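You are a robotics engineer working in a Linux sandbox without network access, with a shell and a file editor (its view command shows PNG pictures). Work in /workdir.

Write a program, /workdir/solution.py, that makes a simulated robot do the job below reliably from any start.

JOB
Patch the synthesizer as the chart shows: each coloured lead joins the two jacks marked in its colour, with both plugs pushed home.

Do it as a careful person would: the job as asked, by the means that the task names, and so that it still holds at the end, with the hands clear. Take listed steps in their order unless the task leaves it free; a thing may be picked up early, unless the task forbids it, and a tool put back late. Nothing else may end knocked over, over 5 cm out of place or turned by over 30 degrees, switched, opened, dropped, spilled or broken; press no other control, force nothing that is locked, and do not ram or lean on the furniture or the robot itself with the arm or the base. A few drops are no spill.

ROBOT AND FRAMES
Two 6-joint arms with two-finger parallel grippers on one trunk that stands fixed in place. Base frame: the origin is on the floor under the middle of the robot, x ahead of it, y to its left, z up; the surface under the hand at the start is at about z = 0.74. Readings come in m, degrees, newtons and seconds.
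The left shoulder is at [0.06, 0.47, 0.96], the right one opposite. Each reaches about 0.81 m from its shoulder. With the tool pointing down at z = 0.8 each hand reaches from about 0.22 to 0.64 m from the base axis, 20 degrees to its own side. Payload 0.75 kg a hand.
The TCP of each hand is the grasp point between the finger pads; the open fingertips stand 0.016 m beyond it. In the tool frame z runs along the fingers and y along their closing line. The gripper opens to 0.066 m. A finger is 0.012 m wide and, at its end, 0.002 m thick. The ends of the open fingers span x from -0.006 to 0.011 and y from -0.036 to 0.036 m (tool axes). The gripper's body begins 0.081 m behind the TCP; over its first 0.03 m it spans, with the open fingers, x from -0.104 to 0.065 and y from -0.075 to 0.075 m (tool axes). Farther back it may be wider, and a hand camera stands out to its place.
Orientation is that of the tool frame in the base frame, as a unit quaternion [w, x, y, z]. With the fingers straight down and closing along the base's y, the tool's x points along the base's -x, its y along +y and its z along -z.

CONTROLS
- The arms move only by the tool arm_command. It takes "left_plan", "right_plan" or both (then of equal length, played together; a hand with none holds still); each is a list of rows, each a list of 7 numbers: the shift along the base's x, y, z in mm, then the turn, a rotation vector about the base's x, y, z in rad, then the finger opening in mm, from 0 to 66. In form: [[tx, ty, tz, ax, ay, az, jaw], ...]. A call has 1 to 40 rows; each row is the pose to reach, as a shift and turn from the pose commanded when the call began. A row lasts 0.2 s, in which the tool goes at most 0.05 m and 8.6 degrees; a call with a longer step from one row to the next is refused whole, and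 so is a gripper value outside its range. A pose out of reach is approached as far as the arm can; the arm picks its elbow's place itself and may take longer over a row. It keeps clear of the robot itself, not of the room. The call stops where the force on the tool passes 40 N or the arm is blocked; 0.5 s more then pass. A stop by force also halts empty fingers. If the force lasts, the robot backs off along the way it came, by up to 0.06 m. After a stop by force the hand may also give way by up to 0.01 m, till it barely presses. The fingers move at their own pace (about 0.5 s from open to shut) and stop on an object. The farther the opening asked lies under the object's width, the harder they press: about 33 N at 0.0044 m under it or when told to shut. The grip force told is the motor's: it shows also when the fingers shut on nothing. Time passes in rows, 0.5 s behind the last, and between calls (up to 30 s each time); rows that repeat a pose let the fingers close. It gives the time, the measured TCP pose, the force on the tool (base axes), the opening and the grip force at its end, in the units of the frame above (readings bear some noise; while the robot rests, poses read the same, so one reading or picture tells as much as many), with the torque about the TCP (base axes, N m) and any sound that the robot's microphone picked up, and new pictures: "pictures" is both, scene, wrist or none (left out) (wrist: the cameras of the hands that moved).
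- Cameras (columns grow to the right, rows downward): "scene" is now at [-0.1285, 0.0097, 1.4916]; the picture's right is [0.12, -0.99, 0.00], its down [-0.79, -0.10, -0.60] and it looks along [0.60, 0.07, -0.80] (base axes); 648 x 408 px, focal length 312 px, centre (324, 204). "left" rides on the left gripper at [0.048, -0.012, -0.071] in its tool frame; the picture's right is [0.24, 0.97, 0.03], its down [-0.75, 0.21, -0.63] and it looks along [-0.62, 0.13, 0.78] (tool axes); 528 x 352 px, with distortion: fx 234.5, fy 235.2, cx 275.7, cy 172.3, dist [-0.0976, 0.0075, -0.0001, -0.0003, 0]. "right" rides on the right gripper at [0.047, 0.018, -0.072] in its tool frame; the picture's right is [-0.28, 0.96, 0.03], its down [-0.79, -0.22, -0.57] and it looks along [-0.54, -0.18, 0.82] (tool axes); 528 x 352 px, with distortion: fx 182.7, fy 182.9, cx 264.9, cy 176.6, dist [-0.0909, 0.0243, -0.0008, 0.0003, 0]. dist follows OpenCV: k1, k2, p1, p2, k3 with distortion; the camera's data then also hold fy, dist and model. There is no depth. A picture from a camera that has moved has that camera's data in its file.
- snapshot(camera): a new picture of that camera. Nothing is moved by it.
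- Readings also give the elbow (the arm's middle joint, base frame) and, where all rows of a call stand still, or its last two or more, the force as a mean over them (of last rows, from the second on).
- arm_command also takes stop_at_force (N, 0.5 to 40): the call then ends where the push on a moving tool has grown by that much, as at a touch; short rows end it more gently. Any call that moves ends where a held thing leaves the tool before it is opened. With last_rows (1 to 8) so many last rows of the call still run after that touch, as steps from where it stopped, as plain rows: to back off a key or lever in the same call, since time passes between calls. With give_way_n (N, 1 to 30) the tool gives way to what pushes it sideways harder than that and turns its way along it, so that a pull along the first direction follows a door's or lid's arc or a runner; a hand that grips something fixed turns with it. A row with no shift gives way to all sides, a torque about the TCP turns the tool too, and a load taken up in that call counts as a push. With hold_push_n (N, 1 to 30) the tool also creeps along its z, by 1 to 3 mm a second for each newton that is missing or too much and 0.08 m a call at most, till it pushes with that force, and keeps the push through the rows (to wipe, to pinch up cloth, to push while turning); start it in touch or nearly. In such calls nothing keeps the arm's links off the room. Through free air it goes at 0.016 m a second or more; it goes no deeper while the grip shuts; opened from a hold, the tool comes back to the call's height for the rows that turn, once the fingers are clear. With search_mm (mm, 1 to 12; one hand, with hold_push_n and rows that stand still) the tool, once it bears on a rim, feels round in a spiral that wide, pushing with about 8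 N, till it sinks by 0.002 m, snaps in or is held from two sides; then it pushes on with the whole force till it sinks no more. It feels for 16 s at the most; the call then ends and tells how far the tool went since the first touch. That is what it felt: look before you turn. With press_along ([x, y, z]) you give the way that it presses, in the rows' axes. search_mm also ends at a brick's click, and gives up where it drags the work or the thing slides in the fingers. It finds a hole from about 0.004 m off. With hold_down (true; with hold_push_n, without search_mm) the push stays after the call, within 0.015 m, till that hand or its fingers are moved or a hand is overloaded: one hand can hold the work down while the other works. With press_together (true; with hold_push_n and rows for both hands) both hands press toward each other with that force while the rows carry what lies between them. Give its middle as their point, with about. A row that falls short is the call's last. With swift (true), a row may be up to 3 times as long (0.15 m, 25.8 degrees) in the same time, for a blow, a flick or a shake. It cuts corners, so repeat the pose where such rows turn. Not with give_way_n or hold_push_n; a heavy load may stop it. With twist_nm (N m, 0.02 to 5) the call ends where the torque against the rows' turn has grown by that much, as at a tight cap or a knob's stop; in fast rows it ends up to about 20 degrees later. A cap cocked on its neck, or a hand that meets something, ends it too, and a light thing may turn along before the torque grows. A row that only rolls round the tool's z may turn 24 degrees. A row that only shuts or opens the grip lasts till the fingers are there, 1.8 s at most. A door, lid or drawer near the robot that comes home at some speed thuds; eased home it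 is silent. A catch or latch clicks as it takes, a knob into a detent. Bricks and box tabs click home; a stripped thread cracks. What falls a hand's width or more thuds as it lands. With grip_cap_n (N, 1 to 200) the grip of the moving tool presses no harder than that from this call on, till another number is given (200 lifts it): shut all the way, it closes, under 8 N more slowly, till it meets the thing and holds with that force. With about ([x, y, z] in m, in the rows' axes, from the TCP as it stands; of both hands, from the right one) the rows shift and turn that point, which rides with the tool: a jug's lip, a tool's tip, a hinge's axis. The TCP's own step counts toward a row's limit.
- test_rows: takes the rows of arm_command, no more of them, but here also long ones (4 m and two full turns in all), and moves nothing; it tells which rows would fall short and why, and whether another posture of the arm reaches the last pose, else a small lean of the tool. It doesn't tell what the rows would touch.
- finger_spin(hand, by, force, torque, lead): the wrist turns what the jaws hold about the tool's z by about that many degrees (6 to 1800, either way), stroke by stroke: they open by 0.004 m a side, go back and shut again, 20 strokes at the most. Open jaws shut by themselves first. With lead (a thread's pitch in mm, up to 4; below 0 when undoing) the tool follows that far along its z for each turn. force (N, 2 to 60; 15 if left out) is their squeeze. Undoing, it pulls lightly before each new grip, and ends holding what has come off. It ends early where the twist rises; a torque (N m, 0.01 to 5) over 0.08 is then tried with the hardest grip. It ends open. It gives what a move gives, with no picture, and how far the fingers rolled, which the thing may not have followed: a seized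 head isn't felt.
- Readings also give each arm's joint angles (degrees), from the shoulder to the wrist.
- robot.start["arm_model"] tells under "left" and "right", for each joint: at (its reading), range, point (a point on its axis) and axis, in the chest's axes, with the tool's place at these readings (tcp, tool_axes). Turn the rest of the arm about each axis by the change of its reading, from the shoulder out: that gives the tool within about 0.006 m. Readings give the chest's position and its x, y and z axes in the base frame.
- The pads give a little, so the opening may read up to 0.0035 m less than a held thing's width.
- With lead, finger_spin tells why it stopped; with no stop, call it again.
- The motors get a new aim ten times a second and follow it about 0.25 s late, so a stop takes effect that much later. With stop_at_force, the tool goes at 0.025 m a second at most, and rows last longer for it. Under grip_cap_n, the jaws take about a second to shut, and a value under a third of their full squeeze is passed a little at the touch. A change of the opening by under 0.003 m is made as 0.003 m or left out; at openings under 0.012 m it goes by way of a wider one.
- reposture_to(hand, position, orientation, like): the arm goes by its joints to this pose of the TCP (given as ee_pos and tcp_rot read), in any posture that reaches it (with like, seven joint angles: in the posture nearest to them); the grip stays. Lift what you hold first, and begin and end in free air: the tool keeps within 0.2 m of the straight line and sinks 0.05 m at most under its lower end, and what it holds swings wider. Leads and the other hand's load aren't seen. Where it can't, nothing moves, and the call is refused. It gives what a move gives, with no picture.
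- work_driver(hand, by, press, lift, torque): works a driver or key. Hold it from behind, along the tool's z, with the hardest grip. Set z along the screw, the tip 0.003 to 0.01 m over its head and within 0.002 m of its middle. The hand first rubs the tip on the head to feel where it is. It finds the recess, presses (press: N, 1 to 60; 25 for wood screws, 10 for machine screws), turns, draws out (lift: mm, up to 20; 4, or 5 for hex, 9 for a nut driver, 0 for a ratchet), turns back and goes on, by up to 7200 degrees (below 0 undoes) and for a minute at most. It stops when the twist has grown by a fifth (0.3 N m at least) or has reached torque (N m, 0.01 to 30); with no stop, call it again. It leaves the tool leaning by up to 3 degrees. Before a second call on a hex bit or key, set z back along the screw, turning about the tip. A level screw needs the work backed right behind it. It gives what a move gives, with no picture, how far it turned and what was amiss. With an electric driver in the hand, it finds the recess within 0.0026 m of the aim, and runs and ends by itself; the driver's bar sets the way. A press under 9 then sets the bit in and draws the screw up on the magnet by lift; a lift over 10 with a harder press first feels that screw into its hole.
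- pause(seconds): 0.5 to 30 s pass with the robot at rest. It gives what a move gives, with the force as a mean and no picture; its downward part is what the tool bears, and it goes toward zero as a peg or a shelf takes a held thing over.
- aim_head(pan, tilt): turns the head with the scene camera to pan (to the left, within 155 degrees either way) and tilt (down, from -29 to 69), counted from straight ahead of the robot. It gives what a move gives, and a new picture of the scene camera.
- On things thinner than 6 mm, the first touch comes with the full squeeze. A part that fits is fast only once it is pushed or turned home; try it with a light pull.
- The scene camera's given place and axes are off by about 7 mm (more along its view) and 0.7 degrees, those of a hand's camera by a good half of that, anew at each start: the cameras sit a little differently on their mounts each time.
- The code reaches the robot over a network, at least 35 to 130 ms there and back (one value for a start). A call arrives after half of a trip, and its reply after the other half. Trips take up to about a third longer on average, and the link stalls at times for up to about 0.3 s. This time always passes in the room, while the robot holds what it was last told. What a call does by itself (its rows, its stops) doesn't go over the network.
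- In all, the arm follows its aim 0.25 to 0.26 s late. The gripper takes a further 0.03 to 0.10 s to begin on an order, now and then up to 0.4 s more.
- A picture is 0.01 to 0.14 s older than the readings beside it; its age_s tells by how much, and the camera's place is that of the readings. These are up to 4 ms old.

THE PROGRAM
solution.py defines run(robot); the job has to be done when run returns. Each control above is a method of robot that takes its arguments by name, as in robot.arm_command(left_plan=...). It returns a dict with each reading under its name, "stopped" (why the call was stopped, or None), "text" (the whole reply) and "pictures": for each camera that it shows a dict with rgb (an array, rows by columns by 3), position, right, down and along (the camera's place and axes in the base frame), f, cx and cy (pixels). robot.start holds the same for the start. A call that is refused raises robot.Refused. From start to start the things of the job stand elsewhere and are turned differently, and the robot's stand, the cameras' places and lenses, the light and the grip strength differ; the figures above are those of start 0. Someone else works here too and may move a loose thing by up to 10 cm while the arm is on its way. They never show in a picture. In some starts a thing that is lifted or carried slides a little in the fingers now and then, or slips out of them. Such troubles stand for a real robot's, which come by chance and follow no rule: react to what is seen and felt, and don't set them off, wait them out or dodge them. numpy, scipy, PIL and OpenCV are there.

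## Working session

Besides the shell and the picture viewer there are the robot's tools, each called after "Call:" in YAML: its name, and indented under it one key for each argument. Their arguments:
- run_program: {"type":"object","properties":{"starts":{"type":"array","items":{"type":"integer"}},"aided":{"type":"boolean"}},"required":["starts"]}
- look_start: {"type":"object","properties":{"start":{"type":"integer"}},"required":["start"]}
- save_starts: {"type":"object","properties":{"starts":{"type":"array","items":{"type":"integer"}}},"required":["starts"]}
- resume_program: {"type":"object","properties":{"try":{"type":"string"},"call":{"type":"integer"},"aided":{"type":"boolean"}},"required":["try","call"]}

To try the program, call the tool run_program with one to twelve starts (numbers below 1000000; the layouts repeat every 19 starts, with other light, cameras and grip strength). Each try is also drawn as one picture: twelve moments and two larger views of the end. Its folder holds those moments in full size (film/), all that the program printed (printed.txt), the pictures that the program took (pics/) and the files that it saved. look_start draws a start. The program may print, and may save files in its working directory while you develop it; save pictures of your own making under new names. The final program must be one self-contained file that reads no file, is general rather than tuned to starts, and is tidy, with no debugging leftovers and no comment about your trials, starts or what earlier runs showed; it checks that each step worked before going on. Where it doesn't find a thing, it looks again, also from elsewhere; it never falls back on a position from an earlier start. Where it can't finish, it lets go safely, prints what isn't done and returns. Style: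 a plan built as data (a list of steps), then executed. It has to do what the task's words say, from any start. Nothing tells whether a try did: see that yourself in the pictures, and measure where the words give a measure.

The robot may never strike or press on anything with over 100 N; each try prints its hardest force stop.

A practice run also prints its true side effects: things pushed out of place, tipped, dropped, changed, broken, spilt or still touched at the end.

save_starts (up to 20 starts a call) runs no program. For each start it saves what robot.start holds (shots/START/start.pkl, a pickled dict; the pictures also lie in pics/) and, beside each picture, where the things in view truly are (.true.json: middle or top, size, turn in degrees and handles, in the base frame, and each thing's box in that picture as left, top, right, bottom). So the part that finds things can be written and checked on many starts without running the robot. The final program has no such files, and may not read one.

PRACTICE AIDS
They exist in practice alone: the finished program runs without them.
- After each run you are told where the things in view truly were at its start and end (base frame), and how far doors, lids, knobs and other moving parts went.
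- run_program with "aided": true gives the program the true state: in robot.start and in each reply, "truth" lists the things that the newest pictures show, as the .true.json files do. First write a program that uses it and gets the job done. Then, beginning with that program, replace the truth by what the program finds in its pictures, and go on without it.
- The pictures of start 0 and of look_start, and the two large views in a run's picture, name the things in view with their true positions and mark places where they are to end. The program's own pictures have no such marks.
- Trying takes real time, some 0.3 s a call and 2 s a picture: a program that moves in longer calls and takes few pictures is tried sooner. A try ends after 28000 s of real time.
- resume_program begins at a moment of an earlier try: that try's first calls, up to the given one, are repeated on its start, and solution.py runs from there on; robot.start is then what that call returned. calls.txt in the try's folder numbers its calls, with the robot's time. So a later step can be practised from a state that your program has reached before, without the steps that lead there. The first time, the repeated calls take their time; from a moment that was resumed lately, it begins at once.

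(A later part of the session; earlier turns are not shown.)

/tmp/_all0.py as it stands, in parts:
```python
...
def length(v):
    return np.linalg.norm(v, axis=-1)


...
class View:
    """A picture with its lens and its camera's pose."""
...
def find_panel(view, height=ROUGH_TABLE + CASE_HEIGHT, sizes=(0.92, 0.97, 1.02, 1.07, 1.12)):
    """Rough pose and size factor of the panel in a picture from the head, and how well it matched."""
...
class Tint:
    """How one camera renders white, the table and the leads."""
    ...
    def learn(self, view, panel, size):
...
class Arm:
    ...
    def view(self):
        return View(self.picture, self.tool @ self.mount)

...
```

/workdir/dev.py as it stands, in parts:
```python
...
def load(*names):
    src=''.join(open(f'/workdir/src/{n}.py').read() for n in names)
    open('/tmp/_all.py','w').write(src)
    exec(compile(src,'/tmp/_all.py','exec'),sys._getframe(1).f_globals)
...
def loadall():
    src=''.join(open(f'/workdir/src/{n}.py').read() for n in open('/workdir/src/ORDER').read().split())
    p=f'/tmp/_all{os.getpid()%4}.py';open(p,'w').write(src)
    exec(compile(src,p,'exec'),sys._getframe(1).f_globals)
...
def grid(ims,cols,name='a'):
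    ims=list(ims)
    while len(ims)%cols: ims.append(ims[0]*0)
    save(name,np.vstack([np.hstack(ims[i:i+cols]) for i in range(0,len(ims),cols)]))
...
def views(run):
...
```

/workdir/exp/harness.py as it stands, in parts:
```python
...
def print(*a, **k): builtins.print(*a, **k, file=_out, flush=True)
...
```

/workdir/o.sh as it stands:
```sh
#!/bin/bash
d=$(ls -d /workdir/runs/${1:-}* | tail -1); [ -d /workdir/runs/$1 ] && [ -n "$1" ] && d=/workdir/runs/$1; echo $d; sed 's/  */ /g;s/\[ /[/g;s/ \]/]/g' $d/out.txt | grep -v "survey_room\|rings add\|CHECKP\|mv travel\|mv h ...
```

```bash
cd /workdir && cat src/hand.py src/seat.py
```

```text
# ---------------------------------------------------------------------------------------------- from hand to hand

PIN_SLANT = 1.25
PIVOT = -0.008 * UP    # the point about which a plug turns between the fingertips
BLOOM = 1.02           # so much larger a plug looks between the dark fingers


def upright(values):
    """Plug poses from place, lean about x and y, and the heading of the hand that holds it."""
    return pose(turn(values[..., 3:6] * LEVEL) @ leaning(values[..., 5], 0), values[..., :3])


def rolled(plug, angle):
    return plug @ pose(about(Z, -angle))


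def dangling(arm, place):
    """A plug that hangs straight down, for an arm that comes to it from its shoulder."""
    return pose(leaning(bearing(place - arm.kin.shoulder), 0), place)


def holding(arm, plug):
    """Joint angles that bring the held plug to a pose."""
    return arm.kin.solve(plug @ inverse(arm.held))


def droop(room, plug):
    """How plainly the cable leaves a plug away from the hand on its x side, from -1 to 1."""
    pull = -UP if room.anchor is None else unit(unit((room.jacks[room.anchor] - plug[..., :3, 3]) * LEVEL) * 0.5 - UP)
    return -dot(pull, plug[..., :3, 0])


def ill_hung(room, ends):
    """The cost of a lead's end hanging other than just clear of the panel, or where it might fall off the table."""
    local = apply(inverse(room.panel), ends)
    return excess(-local[:, 0], 0.04, 0.04) + excess(-ends[:, 0], -0.38, 0.04) + ((local[:, 2] - 0.12) / 0.02) ** 2


def see_plug(rig, arm, colour, shots, guess, spread, slack, part=WHOLE):
    """Add a new shot to the earlier ones, and fit the plug to them all."""
    shots.insert(0, rig.shot(arm, colour, part))
    plug, scores = find_plug(shots, guess, spread, slack)
    if scores[0] < 0.35:
        raise Trouble("the %s hand does not see the %s plug" % (arm.hand, colour))
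    return plug


def take(rig, arm, hold, slant, plug):
    rig.go(arm, grasp(plug, hold, slant, 0.015), grasp(plug, hold, slant), speed=0.04)
    close_on(rig, arm, hold, plug, plug[:3, 0])


def plan_meeting(rig, giver, hold, slant):
    """Where a hand takes a plug over: the plug's pose as the giver holds it, as the taker will, and the slant."""
    room, taker = rig.room, rig.other(giver)
    freedom = 0.02 if hold is READY else 0.25

    def cost(v):
        given = upright(v)
        taken = rolled(given, v[:, 6] - v[:, 5])
        postures = {giver: holding(giver, given), taker: taker.kin.solve(grasp(taken, hold, v[:, 7]))}
        before = {giver: postures[giver], taker: taker.kin.solve(grasp(taken, hold, v[:, 7], 0.06))}
        total = (crowding(rig, postures, {giver: 1000 * giver.hold.width + 10, taker: hold.jaw}) + taker.kin.strain(before[taker])
                 + giver.kin.strain(holding(giver, given @ pose(position=[0.04, 0, 0]))) + ((v[:, 7] - slant) / freedom) ** 2
                 + excess(-droop(room, given), -0.1, 0.1) + excess(-droop(room, taken), -0.15, 0.1) * (hold is READY)
                 + excess(np.cos(v[:, 6] - v[:, 5]), -0.3, 0.15) + excess(-np.cos(v[:, 6] - v[:, 5]), 0.8, 0.2) * (hold is READY)
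                 + dot(v[:, 3:5], v[:, 3:5]) * (hold is READY))
        if room.anchor is not None:
            return total + excess(slack(given, room.home(room.anchor), room.size), 0.06, 0.03)
        return total + ill_hung(room, hanging(given, room.size)[:, -2])

    place = meeting_place(room, taker.side)
    leans = [(0, 0.2)] if hold is READY else [(0, 0.3), (0, 1.2), (0.8 * giver.side, 0.5)]
    values = feasible(cost, [[*place, *lean, -giver.side * a, giver.side * (2.1 - a), slant] for lean in leans for a in (0.6, 1.4)],
                      [0.05, 0.06, 0.03, 0.2, 0.2, 0.4, 0.4, freedom], 800, 14)
    return upright(values), rolled(upright(values), values[6] - values[5]), values[7]


def see_held(rig, arm, colour):
    """Measure where the plug sits in the hand, and tell how far it has slid (None if it is not seen)."""
    shot = Shot(rig.look(arm).at(arm.mount), arm.tint, colour, rig.room.size * BLOOM, BODY_ONLY, KNOWN)
    held, scores = find_plug([shot], centred(arm.held, arm.hold), [0.002, 0.015, 0.002, 0.001, 0.002])
    if scores[0] < 0.25:
        return None
    sight, change = unit(held[:3, 3] - shot.view.eye), apply(held, PIVOT) - apply(arm.held, PIVOT)
    arm.held = shifted(held, -0.4 * sight * dot(sight, change))
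    return abs(np.cross(sight, change)[1])


def see_slant(rig, arm, colour, doubt):
    """A hand's own camera cannot tell how its plug slants, but the other hand's can."""
    guess = arm.tool @ arm.held
    plug, scores = find_plug([rig.shot(rig.other(arm), colour, FRONT_ONLY)], guess, [doubt, 0.003, 0.003, 0.003, 0.003])
    if scores[0] > 0.45:
        arm.held = arm.held @ pose(about(Y, np.arcsin(dot(plug[:3, 2], guess[:3, 0]))), PIVOT) @ pose(position=-PIVOT)
    if (see_held(rig, arm, colour) is None and scores[0] <= 0.45) or not 0.1 < arm.held[0, 2] < 0.68:
        arm.hold = BY_BODY


def meeting_place(room, side):
    return [0.4, 0.1 * side, 1.2] if room.anchor is None else room.jacks[room.anchor] + [-0.16, 0, 0.15]


def show_plug(rig, arm, colour):
    """Hold a plug that may have turned in the fingers before the other hand's camera."""
    helper = rig.other(arm)
    beside = pose(position=[-0.01, -0.04 * np.sign(helper.mount[1, 3]) * bool(helper.hold), 0])

    def postures(v):
        tool = grasp(rolled(upright(v), v[..., 6] - v[..., 5]), BY_PIN, v[..., 7], 0.055) @ beside
        return {arm: holding(arm, upright(v)), helper: helper.kin.solve(tool)}

    def cost(v):
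        return (crowding(rig, postures(v), wary=0.01) + (np.cos(v[:, 6] - v[:, 5]) / 0.3 + 1) ** 2
                + ((v[:, 7] - PIN_SLANT) / 0.3) ** 2 + 5 * dot(v[:, 3:5], v[:, 3:5]))

    helper.jaw = 0.0 if helper.hold else WIDE
    travel(rig, postures(feasible(cost, [*meeting_place(rig.room, 0), 0, 0, -arm.side, arm.side, PIN_SLANT],
                                  [0.05, 0.06, 0.03, 0.2, 0.2, 0.4, 0.4, 0.2], 600, 12)), 0.15)
    see_slant(rig, arm, colour, 0.25)


def hand_over(rig, giver, colour, hold, slant):
    """Pass the plug that one hand holds to the other hand."""
    taker = rig.other(giver)
    given, taken, slant = plan_meeting(rig, giver, hold, slant)
    taker.jaw, shots, offering = hold.jaw + 16, [], holding(giver, given)
    travel(rig, {giver: offering, taker: side_view(rig, taker, taken, hold, slant, 0.06, offering)}, 0.15)
    rig.call("pause", seconds=0.5)
    plug = see_plug(rig, taker, colour, shots, taken, [0.2, 0.2, 0.007, 0.007, 0.007], 0.0005, WHOLE if hold is READY else ENDS_ONLY)
    taker.jaw = hold.jaw
    rig.go(taker, grasp(plug, hold, slant, 0.05), grasp(plug, hold, slant, 0.025))
    take(rig, taker, hold, slant, see_plug(rig, taker, colour, shots, plug, [0.1, 0.1, 0.004, 0.004, 0.004], 0.0005))
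    let_go(rig, giver, 1000 * giver.hold.width + 10)
    rig.go(giver, shifted(giver.tool, given[:3, 0] * 0.025))
    giver.jaw = WIDE if hold is READY else giver.jaw
    rig.go(giver, shifted(giver.tool, given[:3, 0] * 0.015))
    if hold is READY:
        see_slant(rig, taker, colour, 0.08)


def plan_catch(rig, arm, plug):
    """How an arm best takes a dangling plug by its pin: the plug's pose rolled to suit, and the slant."""
    def cost(v):
        near, far = (arm.kin.solve(grasp(rolled(plug, v[:, 0]), BY_PIN, v[:, 1], short)) for short in (0, 0.05))
        return (crowding(rig, {arm: near}, {arm: BY_PIN.jaw}) + arm.kin.strain(far) + ((v[:, 1] - PIN_SLANT) / 0.2) ** 2
                + 0.3 * length(far - arm.q) + (wrap(v[:, 0] + aside) / 0.4) ** 2)

    aside = bearing(-plug[:3, 0]) - bearing(plug[:3, 3] - arm.kin.shoulder)
    roll, slant = feasible(cost, [0, PIN_SLANT], [0.6, 0.15], 200, 5)
    return rolled(plug, roll), slant


def side_view(rig, arm, plug, hold, slant, short, fixed=None):
    """Joint angles from which an arm sees a plug from another side than it will take it from."""
    rolls = np.array([-0.6, -0.45, -0.3, 0.3, 0.45, 0.6])
    postures = arm.kin.solve(grasp(rolled(plug, rolls), hold, slant, short))
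    return postures[np.argmin(crowding(rig, {arm: postures}, wary=0.01, fixed=fixed) - 4 * np.abs(rolls))]


def watch_swing(rig, arm, colour, plug):
    """A dangling plug's pose amid its swing, and how far it swings toward the hand and away."""
    seen, phases = [], []
    for _ in range(4):
        phases.append(rig.call("pause", seconds=0.65)["time"] * np.sqrt(9.81 / CABLE_LENGTH))
        seen.append(see_plug(rig, arm, colour, [], plug, [0.04, 0.06, 0.008, 0.008, 0.002], 0.001))
    terms = np.vstack([vector(1, np.cos(phases), np.sin(phases)), 0.1 * np.eye(3)[1:]])
    waves = np.linalg.lstsq(terms, np.vstack([apply(inverse(plug), np.array(seen)[:, :3, 3]), np.zeros((2, 3))]))[0]
    return pose(frame(np.mean(seen, axis=0)[:3, 2], plug[:3, 0]), apply(plug, waves[0])), length(waves[1:, 0])


def catch_other_end(rig, worker, colour):
    """While the working hand holds one plug up, the other hand takes the dangling one by its pin."""
    helper, shots = rig.other(worker), []
    plug, slant = plan_catch(rig, helper, dangling(helper, hanging(worker.tool @ worker.held, rig.room.size)[-2]))
    helper.jaw = WIDE
    travel(rig, {helper: side_view(rig, helper, shifted(plug, UP * 0.07), BY_PIN, 0.9, 0.08)})
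    plug = see_plug(rig, helper, colour, shots, plug, [0.15, 0.15, 0.025, 0.025, 0.015], 0.004)
    for short in (0.05, 0.025):
        plug, slant = plan_catch(rig, helper, plug)
        travel(rig, {helper: helper.kin.solve(grasp(plug, BY_PIN, slant, short))}, 0.1)
        plug = see_plug(rig, helper, colour, shots, plug, [0.15, 0.15, 0.008, 0.008, 0.006], 0.004)
    for _ in range(6):
        plug, swing = watch_swing(rig, helper, colour, plug)
        if swing < 0.004:
            break
    helper.jaw = BY_PIN.jaw
    take(rig, helper, BY_PIN, slant, plug)


# ---------------------------------------------------------------------------------------------- plugging in

DIPS = np.array([(0, 0, 0), (0, 0, 0), (2, 0, 0), (-2, 0, 0), (0, 1.8, 0), (0, -1.8, 0)]) / 1000    # ahead and left of the aim


def plan_seating(rig, arm, jack, side, held=None):
    """The heading and slant with which an arm best plugs into a jack, so that the cable falls toward `side`."""
    room = rig.room

    def cost(v):
        home = room.home(jack, v[:, 0])
        tool = grasp(home, READY, v[:, 1]) if held is None else home @ inverse(held)
        return (arm_crowding(room, arm, arm.kin.solve(tool), 22) + arm.kin.strain(arm.kin.solve(shifted(tool, UP * 0.1)))
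                + ((v[:, 0] - side) / 0.8) ** 2 + ((v[:, 1] - 0.4) / 0.15) ** 2)

    return minimise(cost, [bearing(room.jacks[jack] - arm.kin.shoulder), 0.4], [0.7, 0.12], 200, 5)


class Seating:
    """One plug's way into one jack."""

    def __init__(self, rig, arm, colour, jack, side):
        self.rig, self.arm, self.colour, self.pin = rig, arm, colour, PIN_LENGTH * rig.room.size
        self.forward = plan_seating(rig, arm, jack, side, arm.held)[0][0]
        self.home = rig.room.home(jack, self.forward)
        self.fix = pose()                    # turns the arm's own idea of a pose into the true one
        self.aim, self.steer = None, None    # joint aims with the tip at the jack's mouth, and their change as it shifts
        self.entry = None                    # the tool's pose as the tip came to the panel

    def over(self, height, aside=0.0):
        """The tool pose with the plug's tip this high over the jack."""
        return inverse(self.fix) @ shifted(self.home, UP * (self.pin + height) + aside) @ inverse(self.arm.held)

    @property
    def tip(self):
        return apply(self.fix @ self.arm.tool @ self.arm.held, UP * self.pin) - self.home[:3, 3]

    def see_jacks(self):
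        view = self.rig.look(self.arm)
        seen = sight_panel(view.at(self.fix @ view.place), self.rig.room.panel, self.rig.room.size, (0.005, 0.003))
        if seen:
            self.fix = seen[0].place @ inverse(view.place)
        return bool(seen)

    def take_aim(self):
        """Come down over the jack, and work out how to steer the tip from there with the sticky waist at rest."""
        rig, arm, seen = self.rig, self.arm, False
        rig.go(arm, self.over(0.04))
        slid = see_held(rig, arm, self.colour)
        if slid is None or slid > 0.0008:
            return False
        for height in (0.022, 0.008):
            rig.go(arm, self.over(height))
            seen |= self.see_jacks()
        if not seen:
            raise Trouble("the %s camera does not see the jacks" % arm.hand)
        axes, pivots = arm.kin.axes(arm.q)
        slope = np.hstack([np.cross(axes, apply(arm.tool @ arm.held, UP * self.pin) - pivots), 0.02 * axes])
        self.steer = np.pad(np.linalg.pinv(slope[1:])[:3], ((0, 0), (1, 0)))
        self.aim = np.r_[arm.reading[0], arm.kin.solve(arm.aim)[1:]] - self.tip @ self.steer
        return True

    def stroke(self, aside, height):
        """Rise and come straight down to a height; tell what the tip missed that place by."""
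        heights = np.r_[0.008, 0.02, np.linspace(0.02, height, 4 + (height < 0))]
        self.rig.command({self.arm: self.arm.kin.forward(self.aim + (aside + np.outer(heights, UP)) @ self.steer)})
        self.entry = shifted(self.arm.tool, -UP * self.tip[2])
        return self.tip - aside - UP * height

    def find_hole(self):
        """Dip the tip into the jack, after rehearsing the stroke in the air. Dragged, it would turn the plug in the fingers."""
        arm = self.arm
        for attempt, aside in enumerate(DIPS @ about(Z, -self.forward)):
            for rehearsal in range(5):
                miss = self.stroke(aside, 0.006)
                self.aim -= miss @ self.steer * (0.5 if attempt + rehearsal else 0.9)
                if length(miss * [1, 1, 0.4]) < 0.0007:
                    break
            self.stroke(aside, -0.002)
            for force in (6.0, 9.0, 12.0):
                self.press([force] * 2)
                if self.tip[2] < -0.006:
                    return True
            sight = apply(arm.tool @ arm.held, UP * self.pin) - arm.view.eye
            error = sight / sight[2] * np.clip(self.tip[2] + 0.0005, -0.002, 0.003) * 0.8 / (1 + attempt) ** 2
            arm.held, self.aim = shifted(arm.held, -error @ arm.tool[:3, :3]), self.aim + error @ self.steer
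        return False

    def press(self, newtons, rocking=0.0):
        """Push down with these forces, one a row, while rocking the plug about the jack."""
        place = apply(inverse(self.fix), self.home[:3, 3])
        leans = rocking * heading(np.arange(len(newtons)) * 0.8) * np.hanning(len(newtons))[:, None] ** 0.3
        tool = shifted(self.entry, UP * (self.tip[2] - 0.002 * (newtons[-1] > 0 > self.tip[2] + 0.003)))
        path = self.arm.kin.solve(pose(turn(leans), place) @ shifted(tool, -place))
        self.rig.play({self.arm: path}, np.outer(newtons, self.arm.kin.torques(path[0], place, -UP)))

    def push_home(self):
        """Push harder as long as the plug does not go on, until it is heard to snap in."""
        self.rig.snapped, force, stalls = False, 14.0, 0
        for _ in range(16):
            before = self.tip[2]
            self.press([force] * (10 if stalls else 2), 0.015 * min(stalls, 2))
            if self.rig.snapped or stalls > 3 or length(self.tip[:2]) > 0.007:
                break
            if before - self.tip[2] < 0.002:
                spare = 32 - max(force + 2, length(np.array(self.rig.reply[self.arm.hand + "_force"])))
                stalls += spare < 5 and before - self.tip[2] < 0.0007
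                force += min(4, spare)
        self.press(np.linspace(force, 0, 5)[1:])
        return self.rig.snapped


def lay_loop(rig, arm, jack, side):
    """Draw the cable up from the first plug and lower it toward `side`, so that it falls there and not on the free jacks."""
    room, helper = rig.room, rig.other(arm)
    origin = (room.jacks[room.anchor] + room.jacks[jack]) / 2

    def cost(v):
        miss = apply(upright(v), -UP * TAIL_LENGTH) - origin - out * heading(side) - UP * height
        return (crowding(rig, {arm: holding(arm, upright(v))}, wary=0.01, fixed=parked(helper)) + (length(miss) / 0.03) ** 2
                + (length(v[:, 3:5]) / 0.15) ** 2 + ((v[:, 5] - 0.7 * side + 0.25 * arm.side) / 0.6) ** 2)

    for out, height in ((0.06, 0.24), (0.11, 0.16)):
        values = feasible(cost, [*(origin + UP * 0.15), 0, 0, -0.3 * arm.side], [0.05, 0.05, 0.04, 0.15, 0.15, 0.4], 400)
        travel(rig, {arm: holding(arm, upright(values)), helper: parked(helper)}, 0.15)


def plug_in(rig, arm, colour, jack, side):
    """Put the held plug into a jack and push it until it snaps home."""
    room, helper, seating = rig.room, rig.other(arm), Seating(rig, arm, colour, jack, side)
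    if room.anchor is not None:
        lay_loop(rig, arm, jack, side)
    lay = 0.05 * heading(side) * (room.anchor is not None)
    highs = arm.kin.solve(np.array([seating.over(0.09, lay), seating.over(0.09), seating.over(0.07)]))
    high = highs[np.argmin(arm.kin.strain(highs) + [0, 2, 4])]
    travel(rig, {arm: high, helper: plan_waiting(rig, helper, seating.home, high) if helper.hold else parked(helper)}, 0.15)
    if not (seating.take_aim() and seating.find_hole()):
        rig.go(arm, seating.over(0.06))
        show_plug(rig, arm, colour)
        raise Trouble("the %s plug does not find its jack" % colour)
    if not seating.push_home():
        print("NOT SNAPPED", colour, jack)
    room.seated[jack] = colour
    room.anchor = jack if room.anchor is None else None
    let_go(rig, arm, 23)
    rig.go(arm, shifted(arm.tool, UP * 0.02), shifted(arm.tool, UP * 0.075 - heading(seating.forward) * 0.025))


def plan_waiting(rig, helper, home, high):
    """Joint angles in which the other hand keeps the lead's second plug while the first goes home."""
    room, worker = rig.room, rig.other(helper)
    low = holding(worker, home)

    def cost(v):
        q = holding(helper, upright(v))
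        return (crowding(rig, {helper: q}, wary=0.03, fixed=low) + 0.5 * crowding(rig, {helper: q}, wary=0.03, fixed=high)
                + excess(-droop(room, upright(v)), -0.2, 0.15) + (length(v[:, :3] - place) / 0.04) ** 2)

    place = home[:3, 3] + [-0.13, 0.09 * helper.side, 0.16]
    return holding(helper, upright(feasible(cost, [[*place, 0.3 * helper.side, 0.3, -helper.side * a] for a in (0.6, 1.3)],
                                            [0.05, 0.05, 0.03, 0.3, 0.3, 0.4], 400, 10)))
```

```bash
cd /workdir && cat src/plan.py exp/harness.py exp/full.py build.py ed.py dev.py
```

```text
# ---------------------------------------------------------------------------------------------- the plan

Step = namedtuple("Step", "colour jacks side")    # join these jacks with this lead, its loop lying toward `side`


def loop_points(jacks):
    """Where on the panel the cable between two jacks comes down, and its heading: across them, toward the knobs."""
    first, second = JACKS[list(jacks)]
    along = unit(second - first) * np.sign(second[1] - first[1] + 1e-6)
    across = np.cross(along, UP)
    angles = np.linspace(0.6, np.pi - 0.6, 30)[:, None]
    return (first + second) / 2 + along * np.cos(angles) * length(second - first) / 2 + across * np.sin(angles) * 0.11, bearing(across)


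def make_plan(pairs):
    """The steps, in the order in which the cables lie least across jacks that are still to be used."""
    def cover(earlier, later):
        gaps = length(loop_points(pairs[earlier])[0][:, None] - JACKS[list(pairs[later])]).min(axis=0)
        return np.sum(np.exp(-gaps / 0.02))

    covers = {(a, b): cover(a, b) for a in pairs for b in pairs}
    orders = {frozenset(): (0.0, [])}
    for _ in pairs:
        longer = {}
        for done, (cost, order) in orders.items():
            for colour in pairs.keys() - done:
                option = cost + sum(covers[earlier, colour] for earlier in order), order + [colour]
                longer[done | {colour}] = min(option, longer.get(done | {colour}, option))
        orders = longer
    return [Step(colour, pairs[colour], float(loop_points(pairs[colour])[1])) for colour in orders[frozenset(pairs)][1]]


def assign(rig, step):
    """The arm that does a step's plugging, and its jacks in their order, each with the side that the cable is to fall to."""
    room, side = rig.room, bearing(rig.room.panel[:3, 0]) + step.side

    def tasks(arm):
        jacks = sorted(step.jacks, key=lambda jack: dot(room.jacks[jack], heading(side - arm.side * np.pi / 2)))
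        return list(zip(jacks, (0.3 * side - 0.7 * arm.side, 0.8 * side - 0.1 * arm.side)))

    worker = min(rig.arms, key=lambda arm: sum(plan_seating(rig, arm, *task)[1] for task in tasks(arm)))
    return worker, tasks(worker)


def advance(rig, step, worker, tasks):
    """Do the next thing that a step needs, going by what the hands hold."""
    helper, tasks = rig.other(worker), [(jack, side) for jack, side in tasks if jack not in rig.room.seated]
    if worker.hold is READY and len(tasks) == 2 and not helper.hold:
        catch_other_end(rig, worker, step.colour)
    elif worker.hold is READY:
        plug_in(rig, worker, step.colour, *tasks[0])
    elif worker.hold and helper.hold:
        let_go(rig, worker, WIDE)
    elif helper.hold:
        hand_over(rig, helper, step.colour, READY, plan_seating(rig, worker, *tasks[0])[0][1])
    elif worker.hold:
        hand_over(rig, worker, step.colour, BY_PIN, PIN_SLANT)
    else:
        pick_up(rig, step.colour, worker)


def recover(rig):
    """After a trouble: note what the hands still hold, and take them back into free air."""
    for arm in rig.arms:
        if arm.hold and not grips(arm, arm.hold, rig.room.size):
            let_go(rig, arm, 25)
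        if arm.tool[2, 3] < rig.room.panel[2, 3] + 0.1:
            rig.go(arm, shifted(arm.tool, UP * 0.03 - arm.tool[:3, 2] * 0.03))
        rig.fix_aim(arm)


def carry_out(rig, step):
    troubles, (worker, tasks) = 0, assign(rig, step)
    while troubles < 5 and not all(jack in rig.room.seated for jack in step.jacks):
        try:
            advance(rig, step, worker, tasks)
        except Trouble as trouble:
            print("TROUBLE", trouble)
            troubles += 1
            recover(rig)
    return troubles < 5


# ---------------------------------------------------------------- development harness
import pickle, builtins, traceback, base64, zlib, io
np.set_printoptions(precision=4, suppress=True, linewidth=200)
rad = np.radians
_out = open("out.txt", "w")
def print(*a, **k): builtins.print(*a, **k, file=_out, flush=True)
class _Pickler(pickle.Pickler):
    def persistent_id(self, o):
        if isinstance(o, Proxy): return "robot"
        if isinstance(o, Hold): return next(n for n in ("BY_PIN", "BY_BODY", "READY") if globals()[n] is o)
        if isinstance(o, type) and globals().get(o.__name__) is o and o.__module__ == Proxy.__module__: return o.__name__
class _Unpickler(pickle.Unpickler):
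    def persistent_load(self, p): return PROXY if p == "robot" else globals()[p]
def _dumps(o):
    b = io.BytesIO(); _Pickler(b).dump(o); return zlib.compress(b.getvalue(), 1)
def checkpoint(state, tag=""):
    open("state_%d.bin" % PROXY.n, "wb").write(_dumps(state)); print("CHECKPOINT", PROXY.n, tag)
def keep(name, o):
    open("keep_%d_%s.bin" % (PROXY.n, name), "wb").write(_dumps(o))
def note(*a):
    print("[%d t=%.0f]" % (PROXY.n, PROXY.t), *a)
class Proxy:
    def __init__(self, robot):
        self.r = robot; self.start = robot.start; self.Refused = robot.Refused; self.log = []; self.n = RESUME_CALL; self.t = 0; self.rig = None
    def __getattr__(self, name):
        f = getattr(self.r, name)
        def g(**kw):
            self.n += 1
            r = f(**kw)
            self.t = r.get("time", self.t)
            e = dict(r); e["pictures"] = {c: {**p, "rgb": zlib.crc32(np.ascontiguousarray(p["rgb"]).tobytes())} for c, p in (r.get("pictures") or {}).items()}
            self.log.append((self.n, name, kw, e))
            extra = [l for l in r.get("text", "").split("\n") if any(w in l for w in ("sound", "heard", "short", "stopp", "click", "thud"))]
            if extra: note("   >>", extra)
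            return r
        return g
def run(robot):
    global PROXY
    PROXY = Proxy(robot)
    try:
        main(PROXY, _Unpickler(io.BytesIO(zlib.decompress(base64.b64decode(STATE)))).load() if STATE else None)
    except Exception:
        print("\n".join(l for l in traceback.format_exc().split("\n")[3:] if l.strip(" ~^"))); builtins.print("EXC")
    finally:
        pickle.dump(PROXY.log, open("log.pkl", "wb"))
def show(arm, goal=None, tag=""):
    t = arm.tool
    e = "" if goal is None else "err %s %s" % (((t - goal)[:3, 3] * 1000).round(1), np.degrees(rotvec(t[:3, :3] @ goal[:3, :3].T)).round(1))
    note(tag, arm.hand, t[:3, 3], e, "q", np.degrees(arm.q).round(), "F", arm.force, "open", arm.opening)
def grasp_on(plug,s,h,phi,depth=.009):
    a=plug[:3,2];h=unit(h-np.dot(h,a)*a)
    ax=frame(a*np.cos(phi)+h*np.sin(phi),a*np.sin(phi)-h*np.cos(phi))
    return pose(ax,plug[:3,3]+a*s-ax@[.002,0,depth])
def moved(T,d): return pose(T[:3,:3],T[:3,3]+d)
def pshow(tag,p,arm,sc=None):
    h=inverse(arm.tool)@p
    note(tag,np.round(sc,2) if sc else '',p[:3,3],p[:3,2],'in',arm.hand,(h[:3,3]*1e3).round(1),np.degrees([np.arctan2(h[0,2],h[2,2]),h[1,2]]).round(1))
import sys, time
def _f(x, k=1, n=1):
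    return " ".join(("%%.%df" % n) % v for v in np.ravel(x) * k)
def _caller(d=2):
    f = sys._getframe(d)
    while f.f_code.co_name in ("feasible", "w", "<lambda>", "<genexpr>", "go", "reach", "<listcomp>"): f = f.f_back
    return f.f_code.co_name
def _wrap(owner, name, after):
    d = owner if isinstance(owner, dict) else None
    f = d[name] if d else getattr(owner, name)
    def w(*a, **k):
        t0 = time.process_time(); r = f(*a, **k); after(_caller(), r, time.process_time() - t0, *a, **k); return r
    if d: d[name] = w
    else: setattr(owner, name, w)
VIEWS, FITS, G = {}, [], globals()
def _seen(who, v, dt, rig, arm=None):
    v.picture["n"] = PROXY.n
    VIEWS[PROXY.n] = dict(who=who if who != "shot" else _caller(4), cam=arm.hand if arm else "scene", place=v.place, tool=arm.tool if arm else None, jaw=arm.opening if arm else 0, colour=NOW[0],
                          picture={**v.picture, "rgb": cv2.imencode(".jpg", v.rgb, [cv2.IMWRITE_JPEG_QUALITY, 96, cv2.IMWRITE_JPEG_SAMPLING_FACTOR, cv2.IMWRITE_JPEG_SAMPLING_FACTOR_444])[1]})
def _fit(who, r, dt, shots, guess, spread, *a, **k):
    FITS.append(dict(who=who, n=[s.view.picture["n"] for s in shots], colour=shots[0].colour, guess=guess, spread=spread, plug=r[0], scores=r[1]))
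    d = inverse(guess) @ r[0]
    if who != "fitted": note("  fit", who, _f(r[1], 1, 2), "d", _f(d[:3, 3], 1e3), "tilt", _f(d[:2, 2], 57.3))
def _min(who, r, dt, *a, **k):
    if who not in ("plan_seating", "find_chart", "search_plug"): note("  opt", who, "%.1f" % r[1], _f(r[0], 1, 2) if len(r[0]) < 12 else "", "cpu %.1f" % dt)
def _move(who, r, dt, rig, paths, *a, **k):
    note("  mv", who, *["%s %s e %s F %s o %.1f" % (m.hand[0], _f(m.tool[:3, 3], 1e3, 0), _f((m.tool - m.kin.forward(p[-1]))[:3, 3], 1e3), _f(rig.reply[m.hand + "_force"], 1, 0), m.opening * 1e3) for m, p in paths.items()])
def _held(arm): return "held %s phi %.1f" % (_f(arm.held[:3, 3], 1e3), np.degrees(np.arctan2(arm.held[0, 2], arm.held[2, 2])))
NOW = [None]
_wrap(Rig, "look", _seen); _wrap(Rig, "look_round", _seen); _wrap(G, "find_plug", _fit); _wrap(G, "minimise", _min); _wrap(Rig, "move", _move)
_wrap(Rig, "grip", lambda who, r, dt, rig, arm, jaw: note("  grip", arm.hand[0], jaw, "%.1f" % (arm.opening * 1e3), "F", _f(rig.reply[arm.hand + "_force"], 1, 0)))
_wrap(G, "close_on", lambda who, r, dt, rig, arm, *a: note("  closed", _held(arm)))
_wrap(G, "sight_panel", lambda who, r, dt, v, panel, *a: note("  rings", who, r and len(r[1])))
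_wrap(G, "watch_swing", lambda who, r, dt, rig, arm, c, p: note("  swing %.1f" % (r[1] * 1e3), _f(apply(inverse(p), r[0][:3, 3]), 1e3)))
def _tip(rig, p):
    d = apply(p, UP * PIN_LENGTH * rig.room.size) - rig.room.jacks; return _f(d[np.argmin(length(d))], 1e3)
_wrap(G, "loose_plugs", lambda who, r, dt, *a: note("  loose", [(_f(p[:3, 3], 1e3, 0), round(s, 2)) for p, s in r]))
SEAT = [None]
def _st(): s = SEAT[0]; return _f(about(Z, -s.forward) @ s.tip, 1e3)
def _aimed(who, r, dt, s): SEAT[0] = s; note("  aim", _held(s.arm), "fix", _f(apply(s.fix, s.arm.tool[:3, 3]) - s.arm.tool[:3, 3], 1e3), "tip", _st())
_wrap(Seating, "take_aim", _aimed)
def _sh(who, r, dt, rig, arm, colour):
    note("  held " + ("seen" if who == "take_aim" else "first"), _held(arm), "lat %.1f slid %.1f" % (np.degrees(arm.held[1, 2]), (r or -.001) * 1e3), _f(FITS[-1]["scores"], 1, 2))
    FITS[-1]["plug"] = arm.tool @ arm.held
_wrap(G, "see_held", _sh)
_wrap(G, "see_slant", lambda who, r, dt, rig, arm, *a: note("  slant", _held(arm), _f(FITS[-2]["scores"], 1, 2)))
def _stroked(who, r, dt, s, aside, h):
    note("  @", "dry" if h > 0 else "dip", _st(), "F", _f(s.rig.reply[s.arm.hand + "_force"], 1, 0))
def _missed(who, r, dt, s, n, *a):
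    if who == "find_hole" and (n[-1] == 12 or s.tip[2] < -0.006):
        note("  @ deep", _st(), n[-1])
        if s.tip[2] > -0.006: s.rig.look(s.arm)
def _laid(who, r, dt, rig, *a): rig.look_round()
_wrap(Seating, "press", _missed); _wrap(G, "lay_loop", _laid)
_wrap(Seating, "stroke", _stroked)
_wrap(Seating, "press", lambda who, r, dt, s, n, *a: note("  @ press", n[-1], a, "SNAP" * s.rig.snapped, _st(), "lean", _f((about(Z, -s.forward) @ (s.fix @ s.arm.tool @ s.arm.held)[:3, 2])[:2], 57.3), "F", _f(s.rig.reply[s.arm.hand + "_force"], 1, 0)))
def _announce(name):
    f = G[name]
    def w(rig, *a, **k):
        note(name.upper(), *[getattr(x, "hand", x) for x in a if isinstance(x, (str, int, Arm))]); return f(rig, *a, **k)
    G[name] = w
for _n in ("pick_up", "hand_over", "catch_other_end", "plug_in", "recover", "show_plug"): _announce(_n)
_advance = advance
def advance(rig, step, *a):
    NOW[0] = step.colour
    for arm in rig.arms: arm.picture = {**arm.picture, "rgb": arm.picture["rgb"] * 0}
    rig.head_picture = {**rig.head_picture, "rgb": rig.head_picture["rgb"] * 0}; rig.reply = {**rig.reply, "pictures": None}
    checkpoint((rig, PLAN)); return _advance(rig, step, *a)
def main(robot, state):
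    global PLAN
    try:
        if state:
            rig, PLAN = state
        else:
            rig = Rig(robot); survey_room(rig); PLAN = make_plan(study_chart(rig))
        for step in PLAN[:LEADS]:
            if not carry_out(rig, step): print("GAVE UP", step.colour); break
        else: overlook(rig)
        print("SEATED", len(rig.room.seated))
    finally:
        pickle.dump((VIEWS, FITS), open("views.pkl", "wb"))
_wrap(G, "search_lead", lambda who, r, dt, *a: note("  chosen %.1f" % r.cost, r.arm.hand, _f(r.plug[:3, 3], 1e3, 0), "entry", _f(r.entry, 1e3, 0), r.jaw))
import sys,base64,os
# build.py exp [try call]
open('/workdir/solution.py','w').write('def run(robot): print("BUILD FAILED")')
mods=open('/workdir/src/ORDER').read().split()
s=''.join(open(f'/workdir/src/{m}.py').read() for m in mods)
s+=''.join(open(f'/workdir/exp/{e}.py').read() for e in ['harness']+sys.argv[1].split(','))
if len(sys.argv)>2:
    s+=f"\nRESUME_CALL={sys.argv[3]}\nSTATE={base64.b64encode(open(f'/workdir/runs/{sys.argv[2]}/state_{sys.argv[3]}.bin','rb').read())!r}\n"
else: s+="\nRESUME_CALL=0\nSTATE=None\n"
s+="LEADS=%s\n"%os.environ.get('LEADS',9)
open('/workdir/solution.py','w').write(s)
compile(s,'solution.py','exec')
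def sub(p,a,b):
    p='/workdir/'+(p if '/' in p else 'src/'+p)+'.py';s=open(p).read();assert s.count(a)==1,(p,a,s.count(a));open(p,'w').write(s.replace(a,b))
def func(p,name,new):
    "replace a top-level def/class or a method by new text"
    import re
    p='/workdir/'+(p if '/' in p else 'src/'+p)+'.py';s=open(p).read()
    m=list(re.finditer(r'^( *)(def|class) '+name+r'\b',s,re.M));assert len(m)==1,(name,len(m));m=m[0]
    e=re.compile(r'\n+(?=\n {0,%d}\S)'%len(m.group(1))).search(s,m.end())
    end=e.start() if e else len(s.rstrip('\n'))
    open(p,'w').write(s[:m.start()]+new.strip('\n')+s[end:] if new else s[:m.start()].rstrip('\n')+s[end:])
import pickle,glob,os,sys
def load(*names):
    src=''.join(open(f'/workdir/src/{n}.py').read() for n in names)
    open('/tmp/_all.py','w').write(src)
    exec(compile(src,'/tmp/_all.py','exec'),sys._getframe(1).f_globals)
import numpy as np,cv2
from scipy.spatial.transform import Rotation
np.set_printoptions(precision=4,suppress=True,linewidth=200)
def toolof(r,h):
    w=list(r[h+'_tcp_rot']);T=np.eye(4);T[:3,:3]=Rotation.from_quat(w[1:]+w[:1]).as_matrix();T[:3,3]=r[h+'_ee_pos'];return T
def rundir(n): return glob.glob(f'/workdir/runs/{int(n):03d}_*')[0]
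def log(n): return pickle.load(open(rundir(n)+'/log.pkl','rb'))
def save(name,rgb): cv2.imwrite('/workdir/v/'+name+'.png',np.ascontiguousarray(rgb[...,::-1]) if rgb.ndim==3 else rgb)
def logof(name): return pickle.load(open('/workdir/runs/'+name+'/log.pkl','rb'))
import zlib,io
def loadall():
    src=''.join(open(f'/workdir/src/{n}.py').read() for n in open('/workdir/src/ORDER').read().split())
    p=f'/tmp/_all{os.getpid()%4}.py';open(p,'w').write(src)
    exec(compile(src,p,'exec'),sys._getframe(1).f_globals)
def kept(path):
    g=sys.modules['__main__'].__dict__
    class U(pickle.Unpickler):
        def persistent_load(self,p): return None if p=='robot' else g[p]
    if not path.startswith('/'): path='/workdir/runs/'+path
    o=U(io.BytesIO(zlib.decompress(open(path,'rb').read()))).load()
    if hasattr(o[0],'arms'):
        for t in [a.tint for a in o[0].arms]+[o[0].head_tint]: t.__dict__={**g['Tint']().__dict__,**t.__dict__}
    return o
rad=np.radians
def drawplug(view,plug,size,px=300,label='',span=.05):
    g=sys.modules['__main__'].__dict__
    P,_=g['outline'](view.eye,plug[None,:3,3],plug[None,:3,2],size,g['MARKS']);p=view.project(P[0])
    c=view.project(plug[:3,3]-.004*plug[:3,2]);half=max(np.abs(p-c).max()*1.35,20)
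    k=px/2/half;sg=-1 if view.rgb.shape[0]==352 else 1
    M=np.array([[sg*k,0,px/2-sg*k*c[0]],[0,sg*k,px/2-sg*k*c[1]]])
    im=cv2.warpAffine(view.rgb,M,(px,px),flags=cv2.INTER_CUBIC)
    for q in p@M[:,:2].T+M[:,2]: cv2.circle(im,tuple(int(round(x*16)) for x in q),16,(0,255,255),-1,cv2.LINE_AA,4)
    cv2.putText(im,label,(3,12),0,.4,(255,255,0),1)
    return im
def grid(ims,cols,name='a'):
    ims=list(ims)
    while len(ims)%cols: ims.append(ims[0]*0)
    save(name,np.vstack([np.hstack(ims[i:i+cols]) for i in range(0,len(ims),cols)]))
def oldrig(s):
    "a rig from the survey checkpoints of run 008, in the new form"
    g=sys.modules['__main__'].__dict__
    rig,sv=kept(f'008_start{s}/state_95.bin')[:2]
    rig.arms=[rig.arms['left'],rig.arms['right']];room=rig.room=g['Room'](sv.__dict__['panel'],sv.__dict__['size'])
    v=kept(f'008_start{s}/keep_73_scene.bin');rig.head_picture=v.picture;rig.head_error=np.linalg.inv(v.told)@v.place
    rig.head_tint=g['Tint']();rig.head_tint.learn(v,room.panel,room.size)
    room.chart,room.chart_size,_=g['find_chart'](v,rig.head_tint,room.table)
    for a,n in zip(rig.arms,('87_scanleft','92_scanright')):
        a.hold=a.held=None;a.tint=g['Tint']();a.tint.learn(kept(f'008_start{s}/keep_{n}.bin'),room.panel,room.size);a.reading=g['parked'](a)-a.offset
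    return rig
PAIRS={'red': (0, 2), 'orange': (3, 8), 'yellow': (1, 10), 'green': (4, 18), 'teal': (11, 13), 'blue': (12, 19), 'purple': (5, 20), 'pink': (6, 21), 'white': (7, 22)}
def views(run):
    "({n: View}, entries, fits, rig) of a run"
    g=sys.modules['__main__'].__dict__;run=str(run)
    d=rundir(run) if run.isdigit() else '/workdir/runs/%03d_start%s'%(int(run.split('_')[0]),run.split('_')[1])
    V,F=pickle.load(open(d+'/views.pkl','rb'))
    class L(dict):
        def __missing__(s,n): e=V[n];s[n]=g['View']({**e['picture'],'rgb':cv2.imdecode(e['picture']['rgb'],1)},e['place']);return s[n]
    rig=kept(sorted(glob.glob(d+'/state_*'),key=lambda p:int(p.split('_')[-1][:-4]))[0])[0];W=L()
    def shot(n,part=None,colour=None,favour=4):
        c=V[n]['cam'];return g['Shot'](W[n],rig.head_tint if c=='scene' else rig.arms[c=='right'].tint,colour or V[n]['colour'],rig.room.size,part or g['WHOLE'],favour)
    return shot,V,F,rig
```

```bash
cd /workdir && cat > w1.py <<'E'
from dev import *
loadall()
shot,V,F,rig=views('30_4')
room=rig.room
for n in (978,980,982,988,990):
    if n not in V: continue
    s=shot(n,None,'white',1)
    print(n,V[n]['who'],V[n]['cam'],s.tint.table,s.tint.gain)
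ims=[]
for n in (980,982,988,990):
    s=shot(n,None,'white',1)
    ims+= [s.view.rgb, np.dstack([(s.like*255).astype(np.uint8)]*3)]
grid(ims,4)
E
python w1.py; cat sm.py; cat seg.sh; cat vw.py
```

```text
978 overlook scene [0.1981 0.0837] [0.9441 1.0057 1.0565]
980 view_spot left [0.1578 0.0745] [0.9569 1.0105 1.0359]
982 view_spot left [0.1578 0.0745] [0.9569 1.0105 1.0359]
988 view_spot left [0.1578 0.0745] [0.9569 1.0105 1.0359]
990 view_spot left [0.1578 0.0745] [0.9569 1.0105 1.0359]
import sys,glob,re
# sm.py RUN [start]: one line a lead
for d in sorted(glob.glob('/workdir/runs/%03d_start%s'%(int(sys.argv[1]),sys.argv[2] if len(sys.argv)>2 else '*')),key=lambda p:int(p.split('start')[1])):
    out=[];col=None
    for l in open(d+'/out.txt'):
        m=re.match(r'\[(\d+) t=\d+\] (PICK_UP|HAND_OVER|CATCH_OTHER_END|PLUG_IN|SHOW_PLUG|PUT_DOWN) (.*)',l)
        if m:
            w=m[3].split();c=[x for x in w if x not in('left','right') and not x.isdigit()];c=c[0] if c else col;h=[x for x in w if x in('left','right')]
            if c!=col:out.append('\n  '+c+':');col=c
            out.append({'PICK_UP':'P','HAND_OVER':'H','CATCH_OTHER_END':'C','PLUG_IN':'I','SHOW_PLUG':'S','PUT_DOWN':'D'}[m[2]]+(h[0][0] if m[2]=='PLUG_IN' else '')+m[1])
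        elif '@ deep' in l: out[-1]+='.'
        elif l.startswith(('TROUBLE','NOT ','GAVE','SEATED','Not ')): out.append('<'+l.strip().replace('TROUBLE ','').replace('the ','')[:60]+'>')
        elif 'thud' in l: out.append('THUD')
        elif re.match(r'\w*(Error|Exception)',l): out.append(l.strip())
    print(d.split('_')[-1],' '.join(out))
#!/bin/bash
# seg.sh run_start from to [grep -v pattern]
r=$(printf %03d ${1%_*})_start${1#*_}
/workdir/o.sh $r | awk -v a=$2 -v b=$3 '/^\[/{n=substr($1,2)+0} n>=a&&n<=b' | grep -v "${4:-mv \|fit \|opt }" | sed 's/ t=[0-9]*\]//;s/^\[//' | cut -c1-${W:-150}
from dev import *; loadall()
# vw.py cols scale run:n,n,a-b ...   views with fits drawn (scale 'z' = zoom on the fits)
cols,s=int(sys.argv[1]),sys.argv[2];ims=[]
for spec in sys.argv[3:]:
    run,ns=spec.split(':');d=rundir(run) if run.isdigit() else '/workdir/runs/%03d_start%s'%(int(run.split('_')[0]),run.split('_')[1])
    V,F=pickle.load(open(d+'/views.pkl','rb'))
    for t in ns.split(','):
        if t=='last': sel=[max(V)]
        elif t[0].isdigit(): a,b=(t.split('-')*2)[:2];sel=[n for n in V if int(a)<=n<=int(b)]
        else: sel=[n for n in V if V[n]['who']==t]
        for n in sel:
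            e=V[n];v=View({**e['picture'],'rgb':cv2.imdecode(e['picture']['rgb'],1)},e['place']);fs=[f for f in F if n in f['n']]
            lab='%s:%d %s %s '%(run,n,e['cam'][0],e['who'][:9])+' '.join('%.2f'%f['scores'][f['n'].index(n)] for f in fs[-4:])
            if s=='z':
                if fs: ims.append(drawplug(v,fs[-1]['plug'],1.0,256,lab))
                continue
            im=v.rgb;k=float(s);flip=im.shape[0]==352
            if flip: M=np.array([[-k,0,527*k],[0,-k,351*k]])
            else: c=v.project([.5,.06,.79]);M=np.array([[1.6*k,0,k*(264-1.6*c[0])],[0,1.6*k,k*(176-1.6*c[1])]])
            im=cv2.warpAffine(im,M,(int(528*k),int(352*k)),flags=cv2.INTER_CUBIC)
            for f in fs:
                P=outline(v.eye,f['plug'][None,:3,3],f['plug'][None,:3,2],1.0,MARKS)[0][0]
                for q in v.project(P)@M[:,:2].T+M[:,2]: cv2.circle(im,tuple(int(x) for x in q),0,(0,255,255),-1)
            cv2.putText(im,lab,(4,13),0,.42,(255,255,0),1);ims.append(im)
grid(ims,cols)
```

View /workdir/v/a.png

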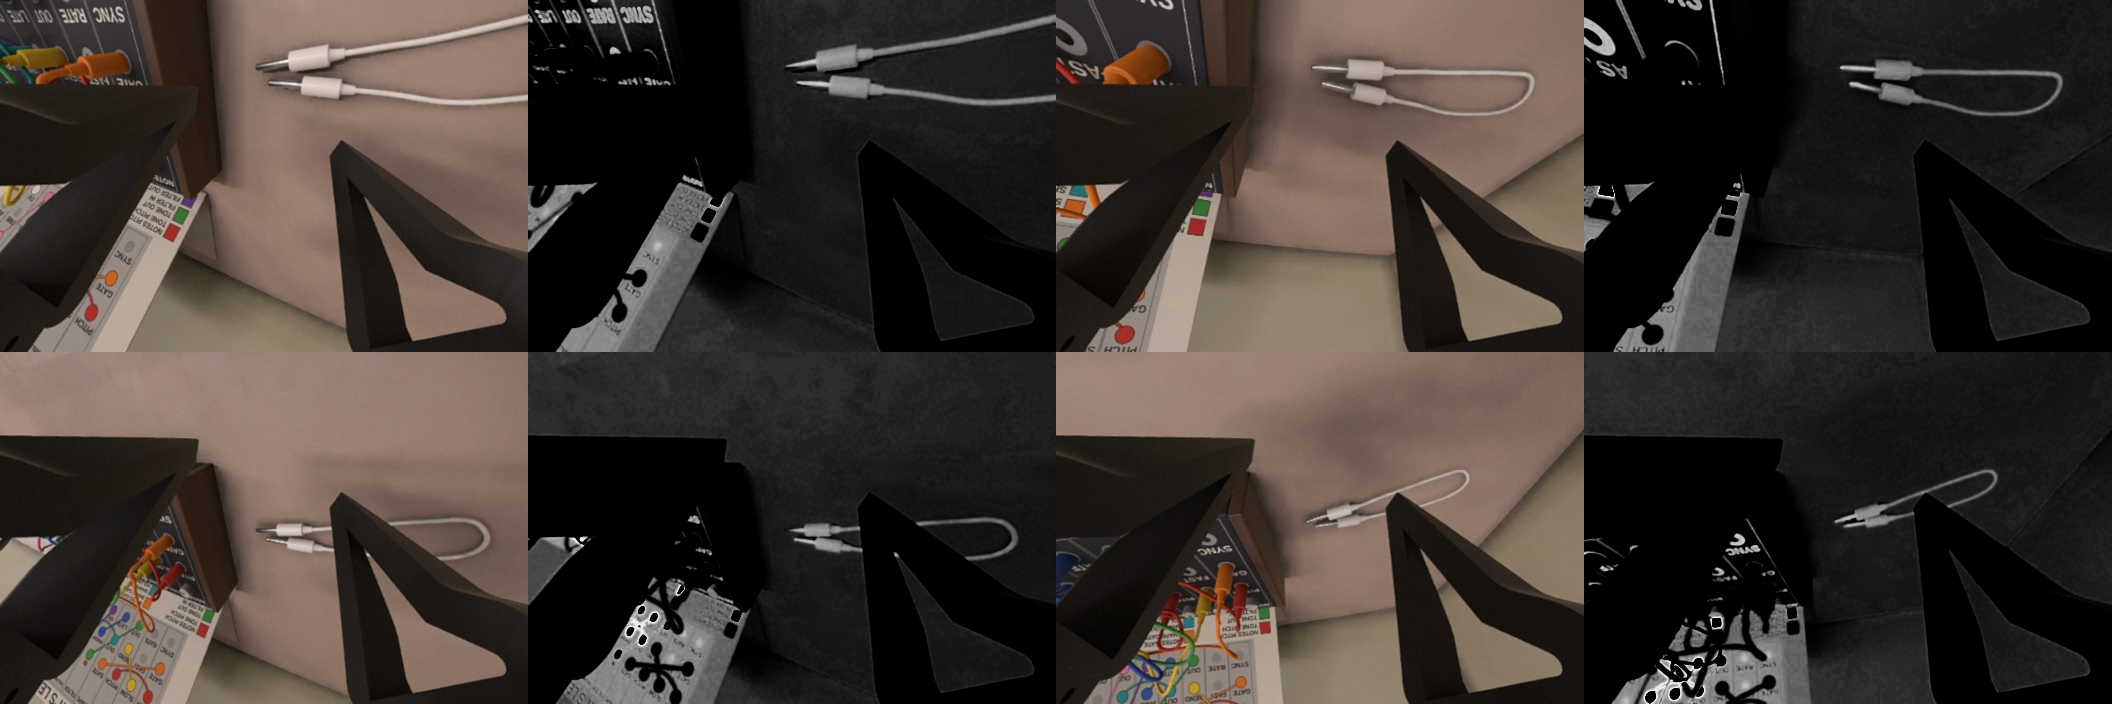

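```bash
cd /workdir && ls shots | wc -l && cat > w2.py <<'E'
from dev import *
loadall()
out=[]
for d in sorted(glob.glob('shots/*'),key=lambda p:int(p.split('/')[1])):
    st=pickle.load(open(d+'/start.pkl','rb'))
    v=View(st['pictures']['scene'])
    panel,size,score=find_panel(v)
    if score<.45: continue
    t=Tint();t.learn(v,panel,size)
    out.append((length(t.table),d,t.table,t.tables))
for o in sorted(out,key=lambda o:o[0]): print(round(o[0],3),o[1],o[2],o[3])
E
timeout 550 python w2.py
```

```text
19
0.213 shots/16 [0.2022 0.0671] [array([158., 121., 108.], dtype=float32)]
0.218 shots/4 [0.2041 0.0752] [array([153., 120., 102.], dtype=float32)]
0.231 shots/2 [0.1547 0.1722] [array([173.5, 158.5, 120. ], dtype=float32)]
0.235 shots/12 [0.2102 0.1048] [array([154., 127., 104.], dtype=float32)]
0.249 shots/3 [0.1869 0.165 ] [array([204., 184., 137.], dtype=float32)]
0.255 shots/9 [0.1951 0.165 ] [array([126., 113.,  88.], dtype=float32)]
0.259 shots/8 [0.1941 0.1714] [array([144.5, 129. ,  94.5], dtype=float32)]
0.262 shots/1 [0.2337 0.1179] [array([143., 116.,  89.], dtype=float32)]
0.273 shots/15 [0.2246 0.1554] [array([171., 151., 126.], dtype=float32)]
0.278 shots/13 [0.2389 0.1423] [array([166., 134.,  95.], dtype=float32)]
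0.28 shots/17 [0.1796 0.2143] [array([137., 132.,  92.], dtype=float32)]
0.286 shots/18 [0.2261 0.1751] [array([141., 123.,  91.], dtype=float32)]
0.288 shots/0 [0.2478 0.1472] [array([146., 117.,  93.], dtype=float32)]
0.289 shots/5 [0.17   0.2338] [array([140., 137.,  95.], dtype=float32)]
0.311 shots/7 [0.2391 0.1987] [array([164., 136., 100.], dtype=float32)]
0.312 shots/6 [0.2384 0.202 ] [array([128., 108.,  80.], dtype=float32)]
0.333 shots/11 [0.2274 0.2427] [array([133. , 122.5,  77. ], dtype=float32)]
0.353 shots/14 [0.21   0.2843] [array([133., 126.,  78.], dtype=float32)]
0.379 shots/10 [0.2552 0.2803] [array([145., 130.,  74.], dtype=float32)]
```

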